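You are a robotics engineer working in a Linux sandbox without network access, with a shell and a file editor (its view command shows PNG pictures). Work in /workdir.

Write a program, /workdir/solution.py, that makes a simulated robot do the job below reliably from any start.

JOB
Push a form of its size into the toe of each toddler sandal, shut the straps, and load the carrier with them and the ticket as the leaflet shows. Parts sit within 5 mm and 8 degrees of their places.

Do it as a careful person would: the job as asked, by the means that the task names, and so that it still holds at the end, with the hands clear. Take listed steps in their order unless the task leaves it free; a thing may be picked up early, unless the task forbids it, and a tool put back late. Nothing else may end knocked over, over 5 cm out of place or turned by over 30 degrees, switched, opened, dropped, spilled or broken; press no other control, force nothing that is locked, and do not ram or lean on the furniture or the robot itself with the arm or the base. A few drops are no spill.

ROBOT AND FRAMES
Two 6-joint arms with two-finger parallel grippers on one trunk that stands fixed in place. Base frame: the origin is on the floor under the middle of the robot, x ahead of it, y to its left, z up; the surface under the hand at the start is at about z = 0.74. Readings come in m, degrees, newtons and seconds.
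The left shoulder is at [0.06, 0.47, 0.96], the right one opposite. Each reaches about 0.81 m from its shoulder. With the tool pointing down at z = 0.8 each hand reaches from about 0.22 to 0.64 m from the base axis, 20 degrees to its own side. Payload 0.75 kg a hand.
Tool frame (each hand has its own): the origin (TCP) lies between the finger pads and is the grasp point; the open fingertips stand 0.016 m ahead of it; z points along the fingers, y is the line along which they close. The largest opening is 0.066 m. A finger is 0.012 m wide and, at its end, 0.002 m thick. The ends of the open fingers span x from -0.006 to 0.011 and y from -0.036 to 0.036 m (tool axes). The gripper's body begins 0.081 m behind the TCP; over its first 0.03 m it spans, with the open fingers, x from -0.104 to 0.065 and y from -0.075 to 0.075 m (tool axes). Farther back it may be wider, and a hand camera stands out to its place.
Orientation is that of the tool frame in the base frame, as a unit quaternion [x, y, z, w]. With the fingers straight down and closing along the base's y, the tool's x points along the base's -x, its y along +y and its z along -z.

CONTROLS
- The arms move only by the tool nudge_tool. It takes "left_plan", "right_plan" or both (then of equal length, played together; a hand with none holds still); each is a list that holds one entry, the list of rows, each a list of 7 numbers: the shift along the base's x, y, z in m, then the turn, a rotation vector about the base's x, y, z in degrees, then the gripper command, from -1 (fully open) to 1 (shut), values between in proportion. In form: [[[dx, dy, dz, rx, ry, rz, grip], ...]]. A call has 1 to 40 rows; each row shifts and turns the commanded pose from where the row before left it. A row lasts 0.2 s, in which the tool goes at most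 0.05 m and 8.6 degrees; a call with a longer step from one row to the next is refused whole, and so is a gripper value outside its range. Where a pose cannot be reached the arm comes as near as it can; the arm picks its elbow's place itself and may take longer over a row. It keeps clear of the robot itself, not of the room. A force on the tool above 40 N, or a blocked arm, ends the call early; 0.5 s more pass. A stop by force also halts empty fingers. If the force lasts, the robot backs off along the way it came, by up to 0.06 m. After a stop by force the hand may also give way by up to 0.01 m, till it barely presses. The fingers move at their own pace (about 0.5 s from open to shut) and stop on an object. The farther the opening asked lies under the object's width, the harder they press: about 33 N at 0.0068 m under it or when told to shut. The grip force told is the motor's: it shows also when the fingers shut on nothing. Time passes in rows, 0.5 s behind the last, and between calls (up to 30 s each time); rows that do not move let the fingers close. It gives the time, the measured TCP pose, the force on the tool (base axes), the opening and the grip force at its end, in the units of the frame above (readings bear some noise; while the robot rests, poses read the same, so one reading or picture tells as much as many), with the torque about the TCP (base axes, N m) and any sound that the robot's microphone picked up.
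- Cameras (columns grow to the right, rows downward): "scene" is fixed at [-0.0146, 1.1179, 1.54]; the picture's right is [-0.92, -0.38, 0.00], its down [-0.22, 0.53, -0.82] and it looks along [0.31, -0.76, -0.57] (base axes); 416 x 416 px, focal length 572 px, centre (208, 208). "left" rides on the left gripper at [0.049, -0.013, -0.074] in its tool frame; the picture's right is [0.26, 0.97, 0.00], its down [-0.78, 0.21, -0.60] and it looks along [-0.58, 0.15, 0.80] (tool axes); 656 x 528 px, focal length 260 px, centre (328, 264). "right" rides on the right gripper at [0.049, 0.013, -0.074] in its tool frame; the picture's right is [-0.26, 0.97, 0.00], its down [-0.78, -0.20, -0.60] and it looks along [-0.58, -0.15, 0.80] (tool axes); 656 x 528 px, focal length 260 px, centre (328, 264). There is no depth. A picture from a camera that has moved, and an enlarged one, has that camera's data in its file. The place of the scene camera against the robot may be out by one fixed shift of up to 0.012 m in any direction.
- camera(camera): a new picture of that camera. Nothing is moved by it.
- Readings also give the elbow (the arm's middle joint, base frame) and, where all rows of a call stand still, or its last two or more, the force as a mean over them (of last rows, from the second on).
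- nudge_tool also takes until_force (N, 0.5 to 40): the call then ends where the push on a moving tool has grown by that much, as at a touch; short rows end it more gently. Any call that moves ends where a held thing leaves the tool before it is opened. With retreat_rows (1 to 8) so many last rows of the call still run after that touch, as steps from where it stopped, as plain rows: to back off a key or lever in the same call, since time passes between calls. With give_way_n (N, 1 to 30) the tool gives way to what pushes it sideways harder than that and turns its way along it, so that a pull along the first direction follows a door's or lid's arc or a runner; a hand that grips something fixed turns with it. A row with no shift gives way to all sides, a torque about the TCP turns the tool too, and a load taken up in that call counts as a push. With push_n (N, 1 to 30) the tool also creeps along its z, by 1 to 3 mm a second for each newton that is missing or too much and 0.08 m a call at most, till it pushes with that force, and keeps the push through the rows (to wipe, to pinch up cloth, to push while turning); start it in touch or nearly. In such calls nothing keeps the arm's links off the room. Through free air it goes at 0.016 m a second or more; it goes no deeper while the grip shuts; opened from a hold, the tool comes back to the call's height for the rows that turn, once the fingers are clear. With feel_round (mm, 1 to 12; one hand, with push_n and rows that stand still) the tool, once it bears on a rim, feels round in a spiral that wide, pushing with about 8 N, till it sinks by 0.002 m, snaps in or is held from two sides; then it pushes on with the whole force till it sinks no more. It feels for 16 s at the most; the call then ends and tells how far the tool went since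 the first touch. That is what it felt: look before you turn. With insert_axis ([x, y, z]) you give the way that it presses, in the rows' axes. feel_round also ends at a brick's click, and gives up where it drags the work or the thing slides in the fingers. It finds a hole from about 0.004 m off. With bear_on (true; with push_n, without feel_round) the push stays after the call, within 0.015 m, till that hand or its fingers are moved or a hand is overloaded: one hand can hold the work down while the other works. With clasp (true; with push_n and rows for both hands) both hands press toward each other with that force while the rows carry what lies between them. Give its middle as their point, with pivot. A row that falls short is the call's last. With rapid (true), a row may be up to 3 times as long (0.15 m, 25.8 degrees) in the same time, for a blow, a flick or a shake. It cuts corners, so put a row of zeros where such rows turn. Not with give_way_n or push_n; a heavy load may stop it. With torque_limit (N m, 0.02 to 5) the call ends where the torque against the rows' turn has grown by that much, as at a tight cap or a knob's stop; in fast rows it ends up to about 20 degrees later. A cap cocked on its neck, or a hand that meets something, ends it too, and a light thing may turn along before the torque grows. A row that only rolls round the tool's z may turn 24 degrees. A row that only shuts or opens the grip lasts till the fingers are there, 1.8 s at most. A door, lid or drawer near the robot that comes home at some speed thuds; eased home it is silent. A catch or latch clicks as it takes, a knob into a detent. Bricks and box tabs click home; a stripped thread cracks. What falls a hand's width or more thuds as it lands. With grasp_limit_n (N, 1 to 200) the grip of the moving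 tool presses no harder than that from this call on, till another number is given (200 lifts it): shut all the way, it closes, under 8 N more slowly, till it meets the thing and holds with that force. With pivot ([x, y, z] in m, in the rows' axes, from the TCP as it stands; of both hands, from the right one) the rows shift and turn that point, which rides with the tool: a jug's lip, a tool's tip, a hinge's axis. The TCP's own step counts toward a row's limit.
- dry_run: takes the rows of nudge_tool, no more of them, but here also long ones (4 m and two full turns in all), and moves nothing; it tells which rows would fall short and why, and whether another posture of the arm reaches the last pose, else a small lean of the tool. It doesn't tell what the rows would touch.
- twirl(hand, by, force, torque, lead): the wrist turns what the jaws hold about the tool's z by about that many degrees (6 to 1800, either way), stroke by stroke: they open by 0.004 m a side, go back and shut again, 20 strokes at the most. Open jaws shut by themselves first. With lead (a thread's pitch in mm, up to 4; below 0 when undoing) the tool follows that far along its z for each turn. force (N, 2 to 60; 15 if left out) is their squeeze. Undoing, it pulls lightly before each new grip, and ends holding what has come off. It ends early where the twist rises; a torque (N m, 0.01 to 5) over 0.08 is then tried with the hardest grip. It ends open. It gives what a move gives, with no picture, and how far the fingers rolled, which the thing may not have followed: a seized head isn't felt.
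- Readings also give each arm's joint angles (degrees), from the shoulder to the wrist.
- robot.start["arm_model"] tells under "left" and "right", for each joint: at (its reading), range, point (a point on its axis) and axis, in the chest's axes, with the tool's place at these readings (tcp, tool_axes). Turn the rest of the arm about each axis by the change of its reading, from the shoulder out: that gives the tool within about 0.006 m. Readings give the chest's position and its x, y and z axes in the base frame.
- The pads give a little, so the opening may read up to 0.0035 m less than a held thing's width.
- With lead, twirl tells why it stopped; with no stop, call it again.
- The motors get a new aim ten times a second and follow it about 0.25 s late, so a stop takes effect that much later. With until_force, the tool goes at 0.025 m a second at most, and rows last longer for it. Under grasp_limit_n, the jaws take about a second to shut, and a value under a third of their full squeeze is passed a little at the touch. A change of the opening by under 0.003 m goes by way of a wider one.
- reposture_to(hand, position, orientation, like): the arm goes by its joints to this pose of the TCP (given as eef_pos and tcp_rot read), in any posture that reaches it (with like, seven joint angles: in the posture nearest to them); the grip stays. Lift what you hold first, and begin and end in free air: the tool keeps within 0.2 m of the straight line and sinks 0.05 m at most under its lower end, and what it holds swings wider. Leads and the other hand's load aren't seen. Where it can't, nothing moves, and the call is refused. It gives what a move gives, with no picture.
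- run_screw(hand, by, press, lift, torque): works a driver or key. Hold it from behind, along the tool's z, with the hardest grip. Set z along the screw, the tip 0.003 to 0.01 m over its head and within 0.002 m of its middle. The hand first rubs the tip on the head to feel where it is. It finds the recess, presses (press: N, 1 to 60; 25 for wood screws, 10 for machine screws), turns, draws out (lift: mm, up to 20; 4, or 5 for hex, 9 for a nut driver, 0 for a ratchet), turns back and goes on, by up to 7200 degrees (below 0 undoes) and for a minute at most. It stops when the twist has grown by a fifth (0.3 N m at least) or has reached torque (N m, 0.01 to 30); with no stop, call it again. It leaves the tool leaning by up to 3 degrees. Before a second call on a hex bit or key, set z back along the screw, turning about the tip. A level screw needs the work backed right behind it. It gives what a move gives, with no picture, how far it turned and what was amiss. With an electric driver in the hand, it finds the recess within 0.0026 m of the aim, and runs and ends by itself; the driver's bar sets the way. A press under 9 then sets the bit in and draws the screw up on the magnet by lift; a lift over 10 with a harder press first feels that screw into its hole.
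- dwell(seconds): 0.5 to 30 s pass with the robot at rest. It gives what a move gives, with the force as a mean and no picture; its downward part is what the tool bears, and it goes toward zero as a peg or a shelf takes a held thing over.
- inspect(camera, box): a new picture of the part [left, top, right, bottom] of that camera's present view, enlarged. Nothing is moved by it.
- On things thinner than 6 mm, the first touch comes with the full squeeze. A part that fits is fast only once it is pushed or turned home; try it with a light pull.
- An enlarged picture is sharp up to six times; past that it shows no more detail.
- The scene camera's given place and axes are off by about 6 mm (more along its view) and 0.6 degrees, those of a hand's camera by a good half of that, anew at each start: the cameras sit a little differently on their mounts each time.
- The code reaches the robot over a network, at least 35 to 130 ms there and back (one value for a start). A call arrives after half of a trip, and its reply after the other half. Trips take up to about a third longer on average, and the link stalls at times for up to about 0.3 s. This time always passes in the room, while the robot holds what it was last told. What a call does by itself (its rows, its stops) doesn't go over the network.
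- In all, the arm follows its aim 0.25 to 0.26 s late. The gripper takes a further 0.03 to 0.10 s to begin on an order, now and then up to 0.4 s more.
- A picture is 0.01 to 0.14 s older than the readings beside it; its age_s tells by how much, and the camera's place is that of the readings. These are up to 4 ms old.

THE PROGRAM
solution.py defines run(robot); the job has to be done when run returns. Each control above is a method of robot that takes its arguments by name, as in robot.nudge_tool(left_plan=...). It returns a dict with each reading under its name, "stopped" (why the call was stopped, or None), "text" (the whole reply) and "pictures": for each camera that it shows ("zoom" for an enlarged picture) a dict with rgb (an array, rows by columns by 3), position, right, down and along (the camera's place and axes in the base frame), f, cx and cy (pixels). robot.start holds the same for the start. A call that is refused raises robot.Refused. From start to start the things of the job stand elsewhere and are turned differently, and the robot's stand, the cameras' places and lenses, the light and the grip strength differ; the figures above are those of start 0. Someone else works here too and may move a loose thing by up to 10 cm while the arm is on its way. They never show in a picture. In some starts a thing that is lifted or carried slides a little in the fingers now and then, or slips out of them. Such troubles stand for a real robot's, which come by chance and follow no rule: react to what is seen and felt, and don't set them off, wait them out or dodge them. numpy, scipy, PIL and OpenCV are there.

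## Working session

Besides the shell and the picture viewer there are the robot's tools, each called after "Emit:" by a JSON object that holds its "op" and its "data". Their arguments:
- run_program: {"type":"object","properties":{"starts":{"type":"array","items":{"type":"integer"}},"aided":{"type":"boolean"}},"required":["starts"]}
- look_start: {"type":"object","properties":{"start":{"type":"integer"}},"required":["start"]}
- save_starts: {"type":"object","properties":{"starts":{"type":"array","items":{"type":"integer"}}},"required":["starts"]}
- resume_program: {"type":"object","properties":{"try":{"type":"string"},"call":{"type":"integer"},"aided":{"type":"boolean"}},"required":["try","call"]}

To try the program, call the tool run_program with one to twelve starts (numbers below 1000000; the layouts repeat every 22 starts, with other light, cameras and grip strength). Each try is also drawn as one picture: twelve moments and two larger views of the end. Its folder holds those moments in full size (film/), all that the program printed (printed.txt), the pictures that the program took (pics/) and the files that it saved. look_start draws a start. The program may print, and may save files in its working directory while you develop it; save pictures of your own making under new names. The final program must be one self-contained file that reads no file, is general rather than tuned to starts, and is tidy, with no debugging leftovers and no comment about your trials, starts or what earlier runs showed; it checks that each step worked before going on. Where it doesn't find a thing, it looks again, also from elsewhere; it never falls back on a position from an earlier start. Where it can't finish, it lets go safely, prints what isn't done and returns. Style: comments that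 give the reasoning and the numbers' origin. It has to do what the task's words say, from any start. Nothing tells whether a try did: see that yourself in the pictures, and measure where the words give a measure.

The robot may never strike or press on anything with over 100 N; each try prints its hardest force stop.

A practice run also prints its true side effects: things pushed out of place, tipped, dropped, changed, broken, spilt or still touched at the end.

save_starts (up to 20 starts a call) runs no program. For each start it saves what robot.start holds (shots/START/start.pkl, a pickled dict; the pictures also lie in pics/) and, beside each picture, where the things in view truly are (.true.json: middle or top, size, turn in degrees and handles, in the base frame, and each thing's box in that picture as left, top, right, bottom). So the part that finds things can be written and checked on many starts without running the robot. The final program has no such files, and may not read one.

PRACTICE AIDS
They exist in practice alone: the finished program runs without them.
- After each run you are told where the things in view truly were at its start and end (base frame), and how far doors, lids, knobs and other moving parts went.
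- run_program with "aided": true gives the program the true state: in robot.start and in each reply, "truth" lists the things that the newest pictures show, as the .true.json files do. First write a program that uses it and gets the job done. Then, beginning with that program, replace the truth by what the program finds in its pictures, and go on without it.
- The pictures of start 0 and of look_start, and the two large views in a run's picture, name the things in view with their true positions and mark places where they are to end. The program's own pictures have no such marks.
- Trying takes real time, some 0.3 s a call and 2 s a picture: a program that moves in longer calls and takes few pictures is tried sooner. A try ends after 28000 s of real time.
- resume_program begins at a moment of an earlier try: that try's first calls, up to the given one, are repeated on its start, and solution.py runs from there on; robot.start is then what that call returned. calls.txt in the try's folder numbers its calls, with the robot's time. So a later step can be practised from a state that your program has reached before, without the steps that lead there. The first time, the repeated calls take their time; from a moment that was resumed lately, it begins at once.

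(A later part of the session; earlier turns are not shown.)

```bash
cd /workdir; cat src/p7_plan.py
```

```text
# ---------------------------------------------------------------- planning

# Choices are made by cost: 1 is about a 20 degree tilt of the hand, a joint at the end of its range, or 3.5 mm of room.
STOP_COST = 3           # of putting a thing down on the way, to take it up anew
CLEAR_HEIGHT = 0.125    # above the table: over the open straps, which are the tallest things
# The fingers go down behind a form nearly shut. Wider apart (size 24), they cradle its rounded rear and centre it.
ENTRY_OPENING, CRADLE_OPENING = 0.004, 0.024
FORM_ATTITUDES = [(roll * DEG, pitch * DEG) for roll in (16, 9, 0, -7, 22) for pitch in (9, 18, 0)]


def risk(room):
    """The cost of passing something this closely; the hand's scatter is about a millimetre."""
    return 10 * np.exp(-np.maximum(room, -0.01) / (1.5 * MM))


def strain(arm, ways):
    """For each row of poses, a cost for coming near the ends of the working range; infinite beyond them."""
    margin = arm.margin(ways).min(axis=-1)
    return np.where(margin > 0.5 * DEG, np.exp(-margin / (4 * DEG)), np.inf)


def approach(T):
    """The way out from a hold: up till the tips are free, then back along the fingers, so that the camera sees the thing."""
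    return np.stack([T, raised(T, 0.012), raised(T, 0.025), backed(raised(T, 0.025), 0.04)], axis=-3)


def way_out(solid, T, obstacles, axes, rise):
    """Climb from T in small steps, each time stepping aside (along `axes`) to where there is most room.

    Returns the poses and the least room on the way. Backward, it is the way in.
    """
    sidesteps = np.array(list(itertools.product((0, -2, 2, -4, -6), (0, -1, 1), [3.0]))) * MM
    penalty = 0.12 * np.linalg.norm(sidesteps[:, :2], axis=1)
    way, least = [T], solid.room(T, obstacles, 0.012)
    while way[-1][2, 3] < T[2, 3] + rise and least > -2 * MM:
        options = np.repeat(way[-1][None], len(sidesteps), axis=0)
        options[:, :3, 3] += sidesteps @ axes.T
        room = solid.room(options, obstacles, 0.008)
        best = np.argmax(room - penalty)
        way.append(options[best])
        least = min(least, room[best])
    return way, least


def first_touch(solid, T, direction, beads):
    """The pose at which the solid first touches the beads, coming along the direction through T."""
    line = np.array([shifted(T, step * np.asarray(direction)) for step in np.arange(-0.03, 0.02, 0.5 * MM)])
    return line[np.argmin(np.maximum(solid.room(line, beads, 0.003), 0))]


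def spread_out(poses, points):
    """Where the points lie, seen from above, with each of the poses."""
    return points @ poses[:, :2, :3].transpose(0, 2, 1) + poses[:, None, :2, 3]


def within(corners, points, margin):
    """Whether the points lie in the convex hull of the corners, seen from above and widened by the margin."""
    edges = ConvexHull(corners[:, :2]).equations
    return np.all(points[..., :2] @ edges[:, :2].T + edges[:, 2] < margin, axis=-1)


def slants(headings, leans, sides):
    """Hand orientations (from angles in degrees) with their costs."""
    return [(pointing(heading * DEG, lean * DEG, side * DEG), abs(lean - 10) / 50 + abs(side) / 40)
            for heading, lean, side in itertools.product(headings, leans, sides)]


def tip_ways(pose, points, orientations):
    """For each of the (orientation, cost), the poses that lead the fingertips along points of the frame `pose`, and the costs."""
    hands = np.array([tips_at(np.zeros(3), R) for R, _ in orientations])
    return pose @ np.array([frame(point) for point in points]) @ hands[:, None], [cost for _, cost in orientations]


class Planner:
    """Chooses arms, holds and ways, from where the things are believed to be."""

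    def __init__(self, arms):
        self.arms, self.carrier, self.stand, self.ticket = arms, Carrier(), Stand(), Ticket()
        self.sandals = [Sandal(*key) for key in Carrier.pockets]
        self.forms = [Form(sandal.size) for sandal in self.sandals]
        self.load = []                  # what rides on the carrier
        self.leaflet_foot = np.inf
        self.floor = None               # points where things have stood: between them there is surely table

    @property
    def things(self):
        return [thing for thing in [self.carrier, self.stand, self.ticket, *self.sandals, *self.forms] if thing.pose is not None]

    def obstacles(self, *without, near=None):
        found = np.vstack([np.zeros((0, 4))] + [thing.beads for thing in self.things if thing not in without])
        return found if near is None else found[np.linalg.norm(found[:, :3] - near[:3, 3], axis=1) < 0.3]

    def move_carrier(self, pose):
        motion = pose @ inv(self.carrier.pose)
        for thing in [self.carrier] + self.load:
            thing.pose = motion @ thing.pose

    @contextlib.contextmanager
    def supposing(self):
        """Try out changes to the things, and undo them afterward."""
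        before, load = [(thing, dict(vars(thing))) for thing in self.things], list(self.load)
        try:
            yield
        finally:
            self.load = load
            for thing, state in before:
                thing.__dict__ = state

    # -- getting about

    def past_leaflet(self, solid, poses):
        """How far the solid sticks out beyond a plane that leans back by 25 degrees, in front of the leaflet."""
        normal = np.array([1, 0, -np.tan(25 * DEG)])
        levels = normal @ np.asarray(poses)[..., :3, :]
        return (levels[..., :3] @ solid.corners.T).max(axis=-1) + levels[..., 3] - normal @ (self.leaflet_foot, 0, TABLE)

    def overhead(self, arm, solid, T, height):
        """Poses from T up to where the solid is `height` above the table, then back from the leaflet."""
        up = raised(T, max(TABLE + height - solid.lowest(T), 0))
        inward = unit((arm.shoulder - up[:3, 3]) * (1, 1, 0))
        up = next((U for U in (shifted(up, inward * step) for step in (0, 0.01, 0.025, 0.05)) if arm.margin(U) > 0), up)
        return [up, shifted(up, (-max(self.past_leaflet(solid, up) + 0.015, 0), 0, 0))]

    def route(self, arm, solid, goal, obstacles, least_height):
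        """Joint angles up, across and down to the goal, no higher than it takes to pass everything by 20 mm."""
        start = arm.goal
        for height in np.arange(least_height, 0.3, 0.012):
            out, back = (self.overhead(arm, solid, T, height) for T in (start, goal))
            try:
                legs = arm.straight_path(start, out, 0.015), arm.straight_path(goal, [goal] + back, 0.015)
            except Failed:
                continue
            across = arm.joint_path(legs[0][-1], legs[1][-1])
            poses = [arm.tool_pose(q) for q in across]
            if (solid.lowest(poses).min() > TABLE + least_height - 0.005 and self.past_leaflet(solid, poses).max() < 0.005
                    and solid.room(poses, obstacles).min() > 0.02):
                return legs[0] + across + legs[1][-2::-1]
        raise Failed(f"there is no free way for the {arm.name} arm")

    def viewpoints(self, arm, target, distance, headings=range(-180, 180, 15)):
        """Reachable tool poses, high above the things, whose camera sees the target well clear of the fingers.

        Returns the poses and the lines of sight.
        """
        mount, solid = arm.camera_mount(), hand(FULL_OPENING)
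        turns = np.array([R for R, _ in slants(headings, range(-45, 31, 10), range(-30, 31, 10))])
        sights = turns @ mount[:3, :3] @ unit(np.array([0, -0.4, 1]))
        poses = np.array([frame(target - distance * sight - R @ mount[:3, 3], R) for R, sight in zip(turns, sights)])
        usable = ((arm.margin(poses) > 3 * DEG) & (solid.lowest(poses) > TABLE + CLEAR_HEIGHT)
                  & (self.past_leaflet(solid, poses) < -0.015))
        return poses[usable], sights[usable]

    # -- carrying things

    def reach_costs(self, thing, poses):
        """The cost of each arm (second last axis) and hold (last axis) with the thing at the poses, were it alone."""
        holds = poses[..., None, :, :] @ thing.holds
        ways = np.stack([holds, raised(holds, 0.07), approach(holds)[..., -1, :, :]], axis=-3)
        return np.stack([strain(arm, ways) for arm in self.arms], axis=-2) + thing.hold_costs / 2

    def accesses(self, thing, pose, wanted=True):
        """For each arm and hold, the cost of taking the thing up from this pose or putting it down there."""
        costs = np.where(wanted, self.reach_costs(thing, pose), np.inf)
        usable = np.isfinite(costs).any(axis=0)
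        obstacles = np.vstack([self.obstacles(thing, near=pose), thing.at(pose).beads])
        room = hand(thing.approach_opening).room(approach(pose @ thing.holds[usable]), obstacles, 0.012).min(axis=1, initial=1)
        costs[:, usable] += np.where(room > 1.5 * MM, risk(room), np.inf)
        return costs

    def stops(self, thing):
        """Free places to put a thing down on the way, and the room round them."""
        poses = np.array([flat(x, y, yaw * DEG) for x in np.arange(0.24, 0.7, 0.025) for y in np.arange(-0.55, 0.56, 0.025)
                          for yaw in range(0, 360, 30)]) @ frame(-thing.middle * (1, 1, 0))
        feet = spread_out(poses, thing.solid.corners[ConvexHull(thing.solid.corners[:, :2]).vertices])
        on_plate = np.all(np.abs(apply(inv(self.carrier.pose), poses[:, :3, 3])[:, :2]) < PLATE_HALF, axis=1)
        usable = within(self.floor, feet, 0.01).all(axis=1) & (feet[..., 0].max(axis=1) < self.leaflet_foot - 0.02)
        on_top = raised(poses[usable & on_plate], PLATE_TOP)
        poses = poses[usable & ~on_plate]
        room = thing.solid.room(poses, self.obstacles(thing)[::3], 0.04)
        if isinstance(thing, Sandal):       # the carrier's top may be the only free place that both arms reach
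            on_top = on_top[self.stands_level(thing, on_top)]
            others = np.vstack([self.obstacles(thing, self.carrier)[::3], self.carrier.holder_beads])
            poses, room = np.r_[poses, on_top], np.r_[room, thing.solid.room(on_top, others, 0.04)]
        return poses[room > 0.012], room[room > 0.012]

    def stands_level(self, sandal, poses):
        """Whether the plate between the pockets bears the sole for 20 mm on all sides of its middle."""
        sole = box(np.linspace(-70, 70, 21), np.linspace(-28, 28, 7), [0]) * sandal.scale * MM
        points = spread_out(inv(self.carrier.pose) @ poses, sole)
        borne = np.all(np.abs(points) < PLATE_HALF - 0.005, axis=-1)
        for other in self.sandals:
            borne &= ~within(apply(Carrier.pockets[other.size, other.foot], other.parts[0][::2]), points, 0.006)
        reaches = np.where(borne[..., None], sole[:, :2] @ rounded(0, 330, 12, 2).T, 0)
        return reaches.max(axis=1).min(axis=1) > 0.02

    def transfer(self, thing, goals):
        """How to bring the thing to its use, given what each arm and hold costs there.

        Returns the cost, the arm and the hold to take it with, and where to put it down on the way (or None).
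        """
        picks = self.accesses(thing, thing.pose)
        cost, choice, stop = (picks + goals).min(), picks + goals, None
        if cost > picks.min() + goals.min() + STOP_COST:
            stops, room = self.stops(thing)
            extra = STOP_COST + np.linalg.norm(stops[:, :3, 3] - thing.pose[:3, 3], axis=1) + (0.04 - room) / 0.03
            there = self.reach_costs(thing, stops)
            least = (picks + there).min(axis=(1, 2)) + (there + goals).min(axis=(1, 2)) + extra
            for k in np.argsort(least)[:200]:
                if least[k] > cost - 0.2:
                    break
                there = self.accesses(thing, stops[k], np.isfinite(picks) | np.isfinite(goals))
                total = (picks + there).min() + (there + goals).min() + extra[k]
                if total < cost:
                    cost, choice, stop = total, picks + there, stops[k]
        arm, index = np.unravel_index(choice.argmin(), choice.shape)
        return cost, self.arms[arm], thing.holds[index], stop

    def insertion(self, arm, form, sandal, hold, limit=15):
        """The cheapest way to bring a held form into the mouth of the toe: (cost, tool poses from the release upward).

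        The fingers have to pass between the heel wall's posts and the open strap, which takes the hand
        rolled away from the strap or leaning well back. The form is let go 3 mm above the footbed.
        """
        best = limit, None
        solid = hand(form.width + 2 * MM).joined(form.solid, inv(hold))
        obstacles = self.obstacles(form, near=sandal.pose)
        for roll, pitch in FORM_ATTITUDES:
            R = rot(1, pitch) @ rot(0, -sandal.foot * roll)
            height = FOOTBED * sandal.scale * MM + 3 * MM - form.solid.lowest(frame(R=R))
            releases = np.array([sandal.pose @ frame(((nose - FORM_HALF_LENGTH) * sandal.scale * MM, y * MM, height), R) @ hold
                                 for nose in (34, 37, 40, 43) for y in (0, -1.5, 1.5)])
            if arm.margin(releases[0]) < 0 or BODY.lowest(releases[0]) < TABLE + PLATE_TOP + 5 * MM:
                continue
            room = solid.room(releases, obstacles, 0.006)
            fuss = abs(roll) / (20 * DEG) + abs(pitch) / (30 * DEG)
            if 2 * risk(room.max()) + fuss > best[0]:
                continue
            way, room = way_out(solid, releases[room.argmax()], obstacles, sandal.pose[:3, :3], 0.054)
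            cost = 2 * risk(room) + fuss + strain(arm, way[::3] + [raised(way[-1], 0.02)])
            if cost < best[0]:
                best = cost, way
        return best if best[1] else (np.inf, None)

    def insertions(self, form, sandal):
        """For each arm and hold, the cost of the insertion that it allows; those far above the best are left out."""
        costs = np.full((len(self.arms), len(form.holds)), np.inf)
        for index, k in itertools.product(np.argsort(form.hold_costs), range(len(self.arms))):
            limit = min(costs.min() + STOP_COST + 1, 15)
            costs[k, index] = self.insertion(self.arms[k], form, sandal, form.holds[index], limit)[0]
        return costs

    # -- strokes with the fingertips

    def stroke(self, ways, costs, openings, obstacles, onward=(0, 0, 0)):
        """The cheapest of the ways (rows of tool poses, with an opening for each): (cost, arm, poses).

        The arm must also be able to go `onward` from the last pose, and to lift off.
        """
        last = shifted(ways[:, -1:], onward)
        ends = np.concatenate([raised(ways[:, :1], 0.03), ways, last, raised(last, 0.06)], axis=1)
        costs = np.array([strain(arm, ends) for arm in self.arms]) + costs
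        costs[:, BODY.lowest(ways).min(axis=1) < TABLE + PLATE_TOP + 5 * MM] = np.inf
        openings, best = np.broadcast_to(openings, ways.shape[1]), (np.inf, None, None)
        for index in np.argsort(costs.min(axis=0))[:80]:
            if costs[:, index].min() >= best[0]:
                break
            room = min(hand(opening).room(ways[index, openings == opening], obstacles, 0.012).min() for opening in set(openings))
            if (cost := costs[:, index].min() + risk(room)) < best[0]:
                best = cost, self.arms[costs[:, index].argmin()], ways[index]
        return best

    def form_stroke(self, sandal, form):
        """Down between the heel wall and the form (3 poses), a nudge (3), back to open wider (1), and on to home.

        There is only room to go down with the fingers leaning over the form. But so they would bear down on its
        lip and swing it round, so they lean the other way while they nudge it.
        """
        x, y, _ = apply(inv(sandal.pose) @ form.pose, mm(-FORM_HALF_LENGTH, 0, 0) * sandal.scale) / sandal.scale / MM
        x = min(x, -17)
        tips = mm((x - 3, y, 72), (x - 4, y, 53), (x - 6.5, y, 42), (x, y, 39), (x + 8, y, 37), (x + 20, y, 37),
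                  (x + 15, y, 36), *np.linspace((x + 22, y / 2, 35), (6, 0, 35), 3)) * sandal.scale
        ways, costs = [], []
        for turned, entry, lean, side in itertools.product((0, 1), range(-35, 16, 10), range(-15, 36, 10), range(-15, 16, 5)):
            # The finger is a wedge: its two edges slope by 21 and 11 degrees. Leans are taken from its middle line.
            leans = np.r_[[entry] * 3, np.array([0.6, 0.25]) * (entry - lean) + lean, [lean] * 5] + (-5 if turned else 5)
            turns = [rot(0, side * DEG) @ leaning(angle * DEG, turned) for angle in leans]
            ways.append([sandal.pose @ frame(tip - R @ TIP_EDGE[turned], R) for tip, R in zip(tips, turns)])
            costs.append(max(15 - lean, 0) / 10 + abs(lean - entry) / 80 + abs(side) / 10)
        openings = [ENTRY_OPENING] * 6 + [CRADLE_OPENING * sandal.scale] * 4
        costs += risk(hand(ENTRY_OPENING).room(np.array(ways)[:, 2], form.beads, 0.012))
        obstacles = np.vstack([sandal.beads, self.obstacles(form, sandal, near=sandal.pose)])
        obstacles[:len(sandal.body_beads), 3] -= 2 * MM     # a brush against the heel wall only shifts the sandal in its pocket
        return self.stroke(np.array(ways), costs, openings, obstacles)

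    def strap_stroke(self, sandal):
        """Down outside the strap, then round its hinge with it, to just over its crown as it lies shut."""
        arc = [HINGE + radius * np.array([np.cos(angle * DEG), np.sin(angle * DEG)])
               for angle, radius in [(52, 68), (70, 66), (90, 65), (110, 64), (125, 64)]]
        outside = 96 + 0.8 * max(sandal.strap - STRAP_OPEN, 0) / DEG
        line = np.array([(outside, 110), (outside, 74), *arc, (-6, 68)])
        tips = np.c_[np.full(len(line), np.mean(STRAP_EDGES)), line * (-sandal.foot, 1)] * sandal.scale * MM
        obstacles = np.vstack([self.obstacles(sandal, near=sandal.pose), sandal.beads[:len(sandal.body_beads)]])
        return self.stroke(*tip_ways(sandal.pose, tips, slants(range(0, 360, 30), range(-20, 51, 10), range(-30, 31, 10))), 0, obstacles)

    def carrier_stroke(self, shift):
        """Push the carrier at its end by a shift (in its own frame); two open fingers keep it from turning."""
        swept = np.array([self.carrier.pose @ frame(share * shift) @ inv(self.carrier.pose) for share in (0.5, 1)])
        others = self.obstacles(self.carrier, *self.load)
        if min(thing.solid.room(swept @ thing.pose, others).min() for thing in [self.carrier] + self.load) < 0.008:
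            return np.inf, None, None
        edge = -shift / abs(shift[1]) * PLATE_HALF[1] + (0, 0, 0.005)       # in line with the carrier's middle
        clear = mm(0, -np.sign(shift[1]), 0)
        tips = [edge + 22 * clear + (0, 0, z) for z in (0.09, 0.06, 0.035, 0.015, 0)] + [edge + 12 * clear]
        return self.stroke(*tip_ways(self.carrier.pose, tips, slants((-90, 90), range(-40, 46, 5), (-3, 0, 3))), FULL_OPENING,
                           self.obstacles(self.carrier), self.carrier.pose[:3, :3] @ (shift - 10 * clear))

    # -- where the carrier should stand

    def seating_cost(self, sandal):
        goals = self.accesses(sandal, self.carrier.place_of(sandal))
        return goals.min() + max(self.transfer(sandal, goals)[0] - 3 * STOP_COST, 0) if goals.min() < np.inf else np.inf

    def stuffing_cost(self, sandal):
        """The cost of all that is to be done to the sandal once it is in its pocket."""
        with self.supposing():
            sandal.pose = self.carrier.place_of(sandal)
            form = Form(sandal.size, sandal.pose @ frame(mm(-8, 0, FOOTBED * sandal.scale)))
            return self.insertions(form, sandal).min() + self.form_stroke(sandal, form)[0] + self.strap_stroke(sandal)[0]

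    def ticket_plan(self):
        """The cost, the arm, the hold and the ticket's pose in the holder; it may face either way."""
        picks = self.accesses(self.ticket, self.ticket.pose)
        places = [self.carrier.pose @ Carrier.slot @ turn for turn in (np.eye(4), HALF_TURN)]
        costs = np.array([picks + self.accesses(self.ticket, place) for place in places])
        place, arm, index = np.unravel_index(costs.argmin(), costs.shape)
        return costs.min(), self.arms[arm], self.ticket.holds[index], inv(self.carrier.pose) @ places[place]

    def best_shift(self, cost_of, easy):
        """How far to push the carrier along, if the next stage is not easy where it stands.

        Between the arms, the far side of the table is at the very end of their reach.
        """
        best, best_shift = cost_of(), None
        for length, slant, way in itertools.product((25, 50, 75, 100, 130), (0, -0.25, 0.25), (1, -1)) if best > easy else []:
            shift = mm(slant, way, 0) * length
            cost = 1 + 15 * length * MM + 2 * abs(slant)
            if cost + easy / 2 < best and (self.carrier.pose[:3, :3] @ shift)[0] < 0.008:       # not toward the leaflet
                cost += self.carrier_stroke(shift)[0]
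                with self.supposing():
                    self.move_carrier(self.carrier.pose @ frame(shift))
                    if cost + easy / 2 < best and (cost := cost + cost_of()) < best:
                        best, best_shift = cost, shift
        return best_shift
```

```bash
cd /workdir; cat src/p6_things.py
```

```text
# ---------------------------------------------------------------- room to move

# The hand behind the fingers (mm, tool axes), measured in pictures of one hand taken by the other:
# rail, camera, camera bracket, motor, wrist. Each is grown by 4 mm, since it swings more than the tips do.
HAND_BODY = [box((x0 - 4, x1 + 4), (-y - 4, y + 4), (4 - near, -4 - far)) * MM for x0, x1, y, near, far in [
    (-30, 22, 75, 68, 90), (22, 66, 25, 62, 100), (-120, -42, 25, 92, 145), (-42, 28, 32, 90, 200), (-45, 45, 45, 160, 245)]]
TIP_EDGE = mm((-4, 0, 16), (8, 0, 16))


class Solid:
    """A union of convex parts, kept as their face planes."""

    def __init__(self, parts=()):
        self.corners, self.faces = np.vstack([np.zeros((0, 3)), *parts]), []
        for part in parts:
            planes = ConvexHull(part).equations
            alike = np.triu(planes[:, :3] @ planes[:, :3].T > 0.997, 1).any(axis=0)
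            self.faces.append(planes[~alike].astype(np.float32))

    def joined(self, other, pose):
        both = Solid()
        both.corners = np.vstack([self.corners, apply(pose, other.corners)])
        both.faces = self.faces + [(planes @ inv(pose)).astype(np.float32) for planes in other.faces]
        return both

    def lowest(self, poses):
        poses = np.asarray(poses)
        return (poses[..., 2, :3] @ self.corners.T).min(axis=-1) + poses[..., 2, 3]

    def room(self, poses, beads, enough=0.03):
        """At each pose, the distance to the nearest of the beads (x, y, z, radius), up to `enough`."""
        shape, poses = np.shape(poses)[:-2], np.reshape(poses, (-1, 4, 4))
        room = np.full(len(poses), enough)
        low, high = self.corners.min(axis=0) - enough, self.corners.max(axis=0) + enough
        for first in range(0, len(poses), 50):
            some = poses[first:first + 50]
            local = ((beads[:, :3] - some[:, None, :3, 3]) @ some[:, :3, :3]).astype(np.float32)
            which, bead = np.nonzero(np.all((local > low) & (local < high), axis=-1))
            points = np.vstack([local[which, bead].T, np.ones(len(bead), np.float32)])
            distances = np.min([(planes @ points).max(axis=0) for planes in self.faces], axis=0)
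            np.minimum.at(room, first + which, distances - beads[bead, 3])
        return room.reshape(shape)


@functools.lru_cache(None)
def hand_solid(opening_mm):
    fingers = finger_parts(opening_mm * MM)
    return Solid([piece for finger in fingers for piece in (finger[:8], finger[4:])] + HAND_BODY)


def hand(opening):
    return hand_solid(round(opening / MM))


BODY = Solid(HAND_BODY)


def beads(line, radius, step):
    """Balls (x, y, z, radius) strung along a polyline."""
    points = resample(np.asarray(line, float), step, closed=False)
    return np.c_[points, np.full(len(points), radius)]


def ring(half_x, half_y, z):
    return [(x * half_x, y * half_y, z) for x, y in [(1, 1), (-1, 1), (-1, -1), (1, -1), (1, 1)]]


def tips_at(point, R):
    """The tool's pose with the lower corner of the fingertips' edge at the point; near upright, its middle."""
    share = np.clip(0.5 - 3 * R[2, 0], 0, 1)
    return frame(point - R @ (TIP_EDGE[0] + share * (TIP_EDGE[1] - TIP_EDGE[0])), R)


def leaning(lean, turned):
    """The tips swung toward +x by `lean`, with the hand's camera facing +x or, if `turned`, -x."""
    return pointing(np.pi, -lean) if turned else pointing(0, lean)


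def awkwardness(lean, turned):
    """A hand is best tilted some 20 degrees with its camera underneath: the long bracket is then out of the way."""
    return abs((-lean if turned else lean) - 20 * DEG) / (40 * DEG)


# ---------------------------------------------------------------- things

class Thing:
    """Something on the table: its outline, beads that fill it for clearances, and the holds it offers.

    A hold is a tool pose in the thing's frame. `colours` tests for the thing and for its background.
    `pale` and `deep` are points that look whitish and that do not; they tell its two ends apart.
    """
    name, pose, parts, own_beads, colours, pale, deep = "", None, (), None, None, None, None
    holds, hold_costs = None, None
    play = np.r_[3 * MM, 1 * MM, 3 * MM, 0.06, 0.15, 0.1]       # how it may shift and turn between the pads (tool axes)
    rest = 0.0      # the height of its origin above what it stands on

    def offer(self, holds):
        """Of these (hold, cost), keep those in which the hand's body is well off the table."""
        self.holds, self.hold_costs = map(np.array, zip(*(entry for entry in holds if BODY.lowest(entry[0]) > 8 * MM)))

    @property
    def beads(self):
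        return np.c_[apply(self.pose, self.own_beads[:, :3]), self.own_beads[:, 3]]

    @property
    def outlines(self):
        """Sets of convex parts whose silhouettes show, each with the tests for the colours inside and outside."""
        return [(self.parts, self.colours)]

    @property
    def bulk(self):
        return self.parts

    @property
    def placed(self):
        return [apply(self.pose, part) for part in self.bulk]

    @property
    def middle(self):
        corners = np.vstack(self.parts)
        return (corners.min(axis=0) + corners.max(axis=0)) / 2

    @property
    def radius(self):
        return np.linalg.norm(np.vstack(self.bulk) - self.middle, axis=1).max()

    def solid(self):
        return Solid(self.bulk)

    def colours_in(self, views, points):
        return np.vstack([view.colours_at(apply(self.pose, points)) for view in views])

    def evidence(self, views):
        """What speaks for this pose besides the silhouette."""
        if self.pale is None:
            return 0
        pale, deep = (self.colours_in(views, points).min(axis=1) for points in (self.pale, self.deep))
        return 0.4 * (pale.mean() - deep.mean()) if len(pale) and len(deep) else 0

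    def at(self, pose):
        moved = copy.copy(self)
        moved.pose = pose
        return moved


WALL_PINCHES = [(2.62, 15), (1.7, 33)]     # places along COLLAR, and the angle at which the wall lies between the pads


class Sandal(Thing):
    approach_opening, grip_force, held_opening = 0.026, 200, (0.002, 0.009)
    play = np.r_[2 * MM, 1 * MM, 2 * MM, 0.02, 0.04, 0.06]

    def __init__(self, size, foot, pose=None):
        self.size, self.foot, self.pose, self.scale = size, foot, pose, SCALE[size]
        self.name = f"sandal {size} {'L' if foot > 0 else 'R'}"
        self.parts, self.strap, self.form = sandal_parts(size, foot), STRAP_OPEN, None
        self.stuffed = self.latched = False         # whether its form is known to be home, and its strap to have caught
        self.colours = SANDAL_COLOUR[size], is_ground
        collar = COLLAR(np.linspace(-3, 3, 25))
        seam = at_height(collar * (1.113, 0.98, 1) + (4.1, 0, 0), 16.6)
        arch = rounded(0, 180, 25, 3.65, 2.2)
        lines = [beads(collar, 3, 4), beads([collar[0], seam[0]], 3, 3), beads([collar[-1], seam[-1]], 3, 3),
                 beads((2 * collar + seam) / 3, 1.5, 7), beads((collar + 2 * seam) / 3, 1.5, 7),
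                 beads([(-80, 0, 36), (-92, 0, 43)], 6, 5),                                     # pull tab
                 *[beads([(0, y, 19), (18, y, 19)], 2.5, 4) for y in (-35, 35)],                # hinge and catch
                 beads(np.c_[np.full(25, VAMP_EDGE + 1), arch * (34, 37.5) + (0, 13.6)], 1.7, 3)]
        self.pale = collar * self.scale * MM
        self.deep = np.vstack([box((-40, -20, 0), (-12, 12), [FOOTBED]), box((62, 68), (-12, 0, 12), [32])]) * self.scale * MM
        sole, toe = self.parts[:2]
        self.piping = [(self.pale[k:k + 3, None] + 3 * self.scale * MM * BALL).reshape(-1, 3) for k in range(0, 24, 2)]
        self.piping += strips(toe.reshape(-1, 13, 3), 2)
        self.body_beads = np.vstack([np.vstack(lines) * self.scale * MM,
                                     np.c_[np.vstack([sole[30:90], toe[:-13:2]]), np.zeros(132)]])
        # One finger inside the heel wall and one outside, 16 mm down from its edge: a thin wall between
        # flat pads can take the full squeeze, and neither strap nor toe is covered.
        # The pads' middle is 2 mm toward the camera. With the camera behind the heel, it sees more of the sandal.
        holds = []
        for (place, heading), side, lean, turned in itertools.product(WALL_PINCHES, (1, -1), np.arange(-50, 51, 10) * DEG, (0, 1)):
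            pinched = frame(COLLAR(-side * place) * self.scale * MM - mm(0, 0, 8), rot(2, side * heading * DEG) @ leaning(lean, turned))
            holds.append((pinched @ frame(mm(-2, 0, -7)), awkwardness(lean, turned) + 1.5 * (place < 2) + 2 * turned))
        self.offer(holds)

    @property
    def own_beads(self):
        line = strap_points(self.size, self.foot, self.strap, np.vstack([STRAP_LINE, STRAP_TAB]))
        return np.vstack([self.body_beads] + [beads(line + mm(x * self.scale, 0, 0), 1.5 * MM, 4 * MM) for x in (-9.5, 0, 9.5)])

    @property
    def form_home(self):
        """The pose of a form whose nose has met the end of the toe, measured in close-ups."""
        return self.pose @ frame(mm(40, 0, FOOTBED) * self.scale)

    @property
    def outlines(self):
        """The yellow pair's cream piping hardly shows against the table, but well against the inside."""
        return super().outlines + [(self.piping, (is_pale, is_deep))] * (self.size == 21)

    @property
    def bulk(self):
        return self.parts + strap_parts(self.size, self.foot, self.strap)

    def strap_angle(self, views):
        """How far the strap is open, to about 6 degrees: it is pale but for a dark stripe along its outside."""
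        line = resample(STRAP_LINE[2:], 3, closed=False)

        def score(angle):
            middle = strap_points(self.size, self.foot, angle, line)
            outward = np.cross(np.gradient(middle, axis=0), (self.foot, 0, 0))
            total = 0
            for view in views:
                outside = np.sum((apply(inv(self.pose), view.pose[:3, 3]) - middle) * outward, axis=1) > 0
                across = np.array([(-8.5, 8.5, -13.5, 0 if facing else 13.5) for facing in outside]) * self.scale * MM
                pixels = view.project(apply(self.pose, middle[:, None] + across[..., None] * (1, 0, 0)))
                seen = lookup(view.fingers, pixels.reshape(-1, 2)).reshape(-1, 4).max(axis=1) == 0
                total += np.nansum(sample(view.image, pixels).min(axis=-1).clip(0.3, 0.6)[seen] @ (1, 1, -1, -1))
            return total

        return max(np.arange(0, 126, 2) * DEG, key=score)


class Form(Thing):
    # The walls slope, so that a hard squeeze shoots the form out of the fingers.
    grip_force, colours = 8, (is_black, is_not_black)

    def __init__(self, size, pose=None):
        self.size, self.pose, self.scale, self.name = size, pose, SCALE[size], f"form {size}"
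        shell = form_shell(size)
        self.parts, self.width = strips(shell, 2), 0.0516 * self.scale
        self.solid = Solid([shell.reshape(-1, 3)])
        self.approach_opening = self.width + 0.013
        self.held_opening = self.width - 0.0045, self.width + 0.002
        self.pale = box((-34, -31, -28), (-3, 0, 3), [33]) * self.scale * MM        # the size label
        self.deep = box((22, 26, 30), (-4, 0, 4), [14]) * self.scale * MM
        self.own_beads = np.vstack([np.c_[self.solid.corners, np.zeros(len(self.solid.corners))], beads(shell[-1], 0, 2.5 * MM)])
        # Across the widest place, just above the rim, where the walls are steepest.
        self.offer((tips_at(mm(-4 * self.scale, 0, 2), leaning(lean, turned)), awkwardness(lean, turned))
                   for lean in np.arange(-45, 46, 5) * DEG for turned in (0, 1) if awkwardness(lean, turned) < 1.05)

    @property
    def outlines(self):
        return [(self.parts, (is_glossy_black, is_not_black)), ([FORM_LABEL * self.scale * MM], (is_pale, is_glossy_black))]


class Ticket(Thing):
    """The origin is at the middle of the lower edge, x square to the card. Both faces are printed alike."""
    name, approach_opening, grip_force, held_opening = "ticket", FULL_OPENING, 12, (0.038, 0.056)
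    parts, rest = [box((-1, 1), (-27, 27), (0, 75)) * MM], 0.0075      # in its stand
    own_beads = np.vstack([beads([(0, -26, z), (0, 26, z)], 1, 6) for z in np.linspace(1, 74, 12)]) * MM

    def __init__(self, pose=None):
        self.pose, self.colours = pose, (is_orange, is_not_orange)
        # By the side edges: only so can the hand lie back toward its shoulder, which the far stand needs.
        self.offer((frame(mm(0, 0, z), pointing((face + skew) * DEG, lean * DEG)), abs(skew) / 10 + abs(lean - 40) / 40 + (z - 62) / 10)
                   for face in (0, 180) for skew in range(-30, 31, 5) for lean in range(10, 71, 5) for z in (62, 69))

    def evidence(self, views):
        """The blue stand shows under it."""
        colours = self.colours_in(views, box((-20, 0, 20), (-35, 35), [0]) * MM)
        return 0.6 * is_plate(colours).mean() - 0.2 if len(colours) else 0


class Stand(Thing):
    name = "ticket stand"
    colours = is_plate, is_table
    parts = [box((-25, 25), (-40, 40), (0, 8)) * MM, box((-9, 9), (-32, 32), (0, 24)) * MM]
    own_beads = np.vstack([beads(ring(25, 40, 8), 0, 7), beads(ring(9, 32, 24), 0, 7)]) * MM


SLOT_DEPTH = 0.016      # of the ticket's stand and of its holder


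class Holder(Thing):
    """The white block on the carrier that takes the ticket; the origin is at the bottom of its slot."""
    name, colours, parts = "ticket holder", (is_grey, is_plate), [box((-9, 9), (-32, 32), (0, 16)) * MM]


class Carrier(Thing):
    name, colours = "carrier", (is_plate, is_table)
    # Where the sandals' origins and the ticket's lower edge belong, measured in calibrated close-ups.
    pockets = {(24, 1): frame(mm(-12, 157.5, 7)), (24, -1): frame(mm(-12, 45.5, 7)),
               (21, 1): frame(mm(-20.2, -58, 7)), (21, -1): frame(mm(-20.2, -158.5, 7))}
    slot = frame(mm(90.1, -108.1, 12))
    parts = [np.vstack([at_height(plate_outline()[0][::2], z) for z in (0, PLATE_TOP)]), apply(slot, Holder.parts[0])]
    own_beads = np.vstack([beads(ring(108, 210, 12), 0, 7), beads(ring(9, 32, 16) + slot[:3, 3] / MM, 0, 5)]) * MM

    @property
    def holder_beads(self):
        return self.beads[self.own_beads[:, 2] > PLATE_TOP + MM]

    def place_of(self, sandal):
        return self.pose @ self.pockets[sandal.size, sandal.foot]


# ---------------------------------------------------------------- finding things

class Patch:
    """What a view shows round a point, redrawn as a map on the level plane through it."""

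    def __init__(self, view, centre, cells, cell, hiding):
        self.eye, self.level, self.cell = view.pose[:3, 3], centre[2], cell
        self.size, self.corner = np.array([cells, cells]), centre[:2] - cells * cell / 2
        x, y = np.meshgrid(*(self.corner[:, None] + (np.arange(cells) + 0.5) * cell))
        pixels = view.project(np.dstack([x, y, np.full_like(x, self.level)]))
        self.seen = lookup(view.fingers, pixels.reshape(-1, 2)).reshape(cells, cells) + covered(self, hiding) == 0
        self.colours = np.nan_to_num(sample(view.image, pixels))

    def project(self, points):
        rays = points - self.eye
        return (self.eye[:2] + rays[:, :2] * (self.level - self.eye[2]) / np.minimum(rays[:, 2:], -0.01) - self.corner) / self.cell


def search(views, guesses, slack, hiding=()):
    """Slide the silhouette of each guess (a thing at a pose; all about one place) over the views, by up to `slack`.

    Returns each guess's best (score, thing), the best first. A silhouette that is full of the thing's
    colour in all views, with none of it round about, scores 1.
    """
    first = guesses[0]
    cell, centre = first.radius / 30, apply(first.pose, first.middle)
    border = int(slack / cell) + 1
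    patches = [Patch(view, centre, 90 + 2 * border, cell, hiding) for view in views]
    maps = [[(test(patch.colours) & patch.seen).astype(np.float32) for test in first.colours] for patch in patches]
    found = []
    for thing in guesses:
        scores, shown, parts = 0, 0, thing.placed
        for patch, (own, ground) in zip(patches, maps):
            inside = covered(patch, parts)[border:-border, border:-border].astype(np.float32)
            around = cv2.dilate(inside, np.ones((11, 11), np.uint8)) - inside
            inside, around = inside / max(inside.sum(), 1), around / max(around.sum(), 1)
            scores += cv2.matchTemplate(own - ground / 2, inside, cv2.TM_CCORR) - cv2.matchTemplate(own, around, cv2.TM_CCORR)
            shown += np.sum(inside * patch.seen[border:-border, border:-border])
        _, score, _, at = cv2.minMaxLoc(scores / max(shown, 0.4))
        thing = thing.at(shifted(thing.pose, np.r_[np.subtract(at, border) * cell, 0]))
        found.append((score + thing.evidence(views), thing))
    return sorted(found, key=lambda entry: -entry[0])


def shown(view, thing):
    """The share of the thing that is in the picture and not behind the fingers."""
    return np.mean(lookup(view.fingers, view.project(thing.beads[:, :3])) == 0)


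def blobs(view, thing):
    """Where on the table there are patches of the thing's colour that are about as large as it."""
    mask = (thing.colours[0](cv2.GaussianBlur(view.image, (0, 0), 1)) & (view.fingers == 0)).astype(np.uint8)
    _, _, stats, centres = cv2.connectedComponentsWithStats(cv2.morphologyEx(mask, cv2.MORPH_CLOSE, np.ones((5, 5), np.uint8)))
    radius = thing.radius
    for area, place in zip(stats[1:, cv2.CC_STAT_AREA], view.on_plane(centres[1:], TABLE + thing.rest + thing.middle[2])):
        span = radius * view.focal / apply(inv(view.pose), place)[2]
        # Only within the arms' reach, and not on the robot's own platform.
        if 0.15 < area / span ** 2 < 5 and 0.2 < place[0] < 0.85 and abs(place[1]) < 0.7:
            yield place[:2]


def refine(views, thing, freedom=ON_TABLE, about=None, hiding=()):
    """Fit the thing to the views, and score the fit by area and edges: (score, thing)."""
    pose, share, _ = fit_outline(views, thing, (9, 6, 4, 2), freedom, about, hiding)
    return search(views, [thing.at(pose)], 0, hiding)[0][0] + share / 2, thing.at(pose)


def identify(views, kinds, pose, turns=24):
    """Which of the kinds stands with its middle near the pose's origin, and how: the best few (score, thing)."""
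    guesses = [thing.at(pose @ frame(R=rot(2, 2 * np.pi * k / turns)) @ frame(-thing.middle * (1, 1, 0)))
               for thing in kinds for k in range(turns)]
    views = sorted((view for view in views if shown(view, guesses[0]) > 0.5),
                   key=lambda view: gap(view.pose, pose)[0] - shown(view, guesses[0]))[:3]
    distinct = []
    for score, thing in search(views, guesses, 0.03) if views else []:
        if score > 0.3 and all(thing.name != other.name or gap(thing.pose, other.pose)[1] > 40 * DEG for other in distinct):
            distinct.append(thing)
    return sorted((refine(views, thing) for thing in distinct[:4]), key=lambda entry: -entry[0])
```

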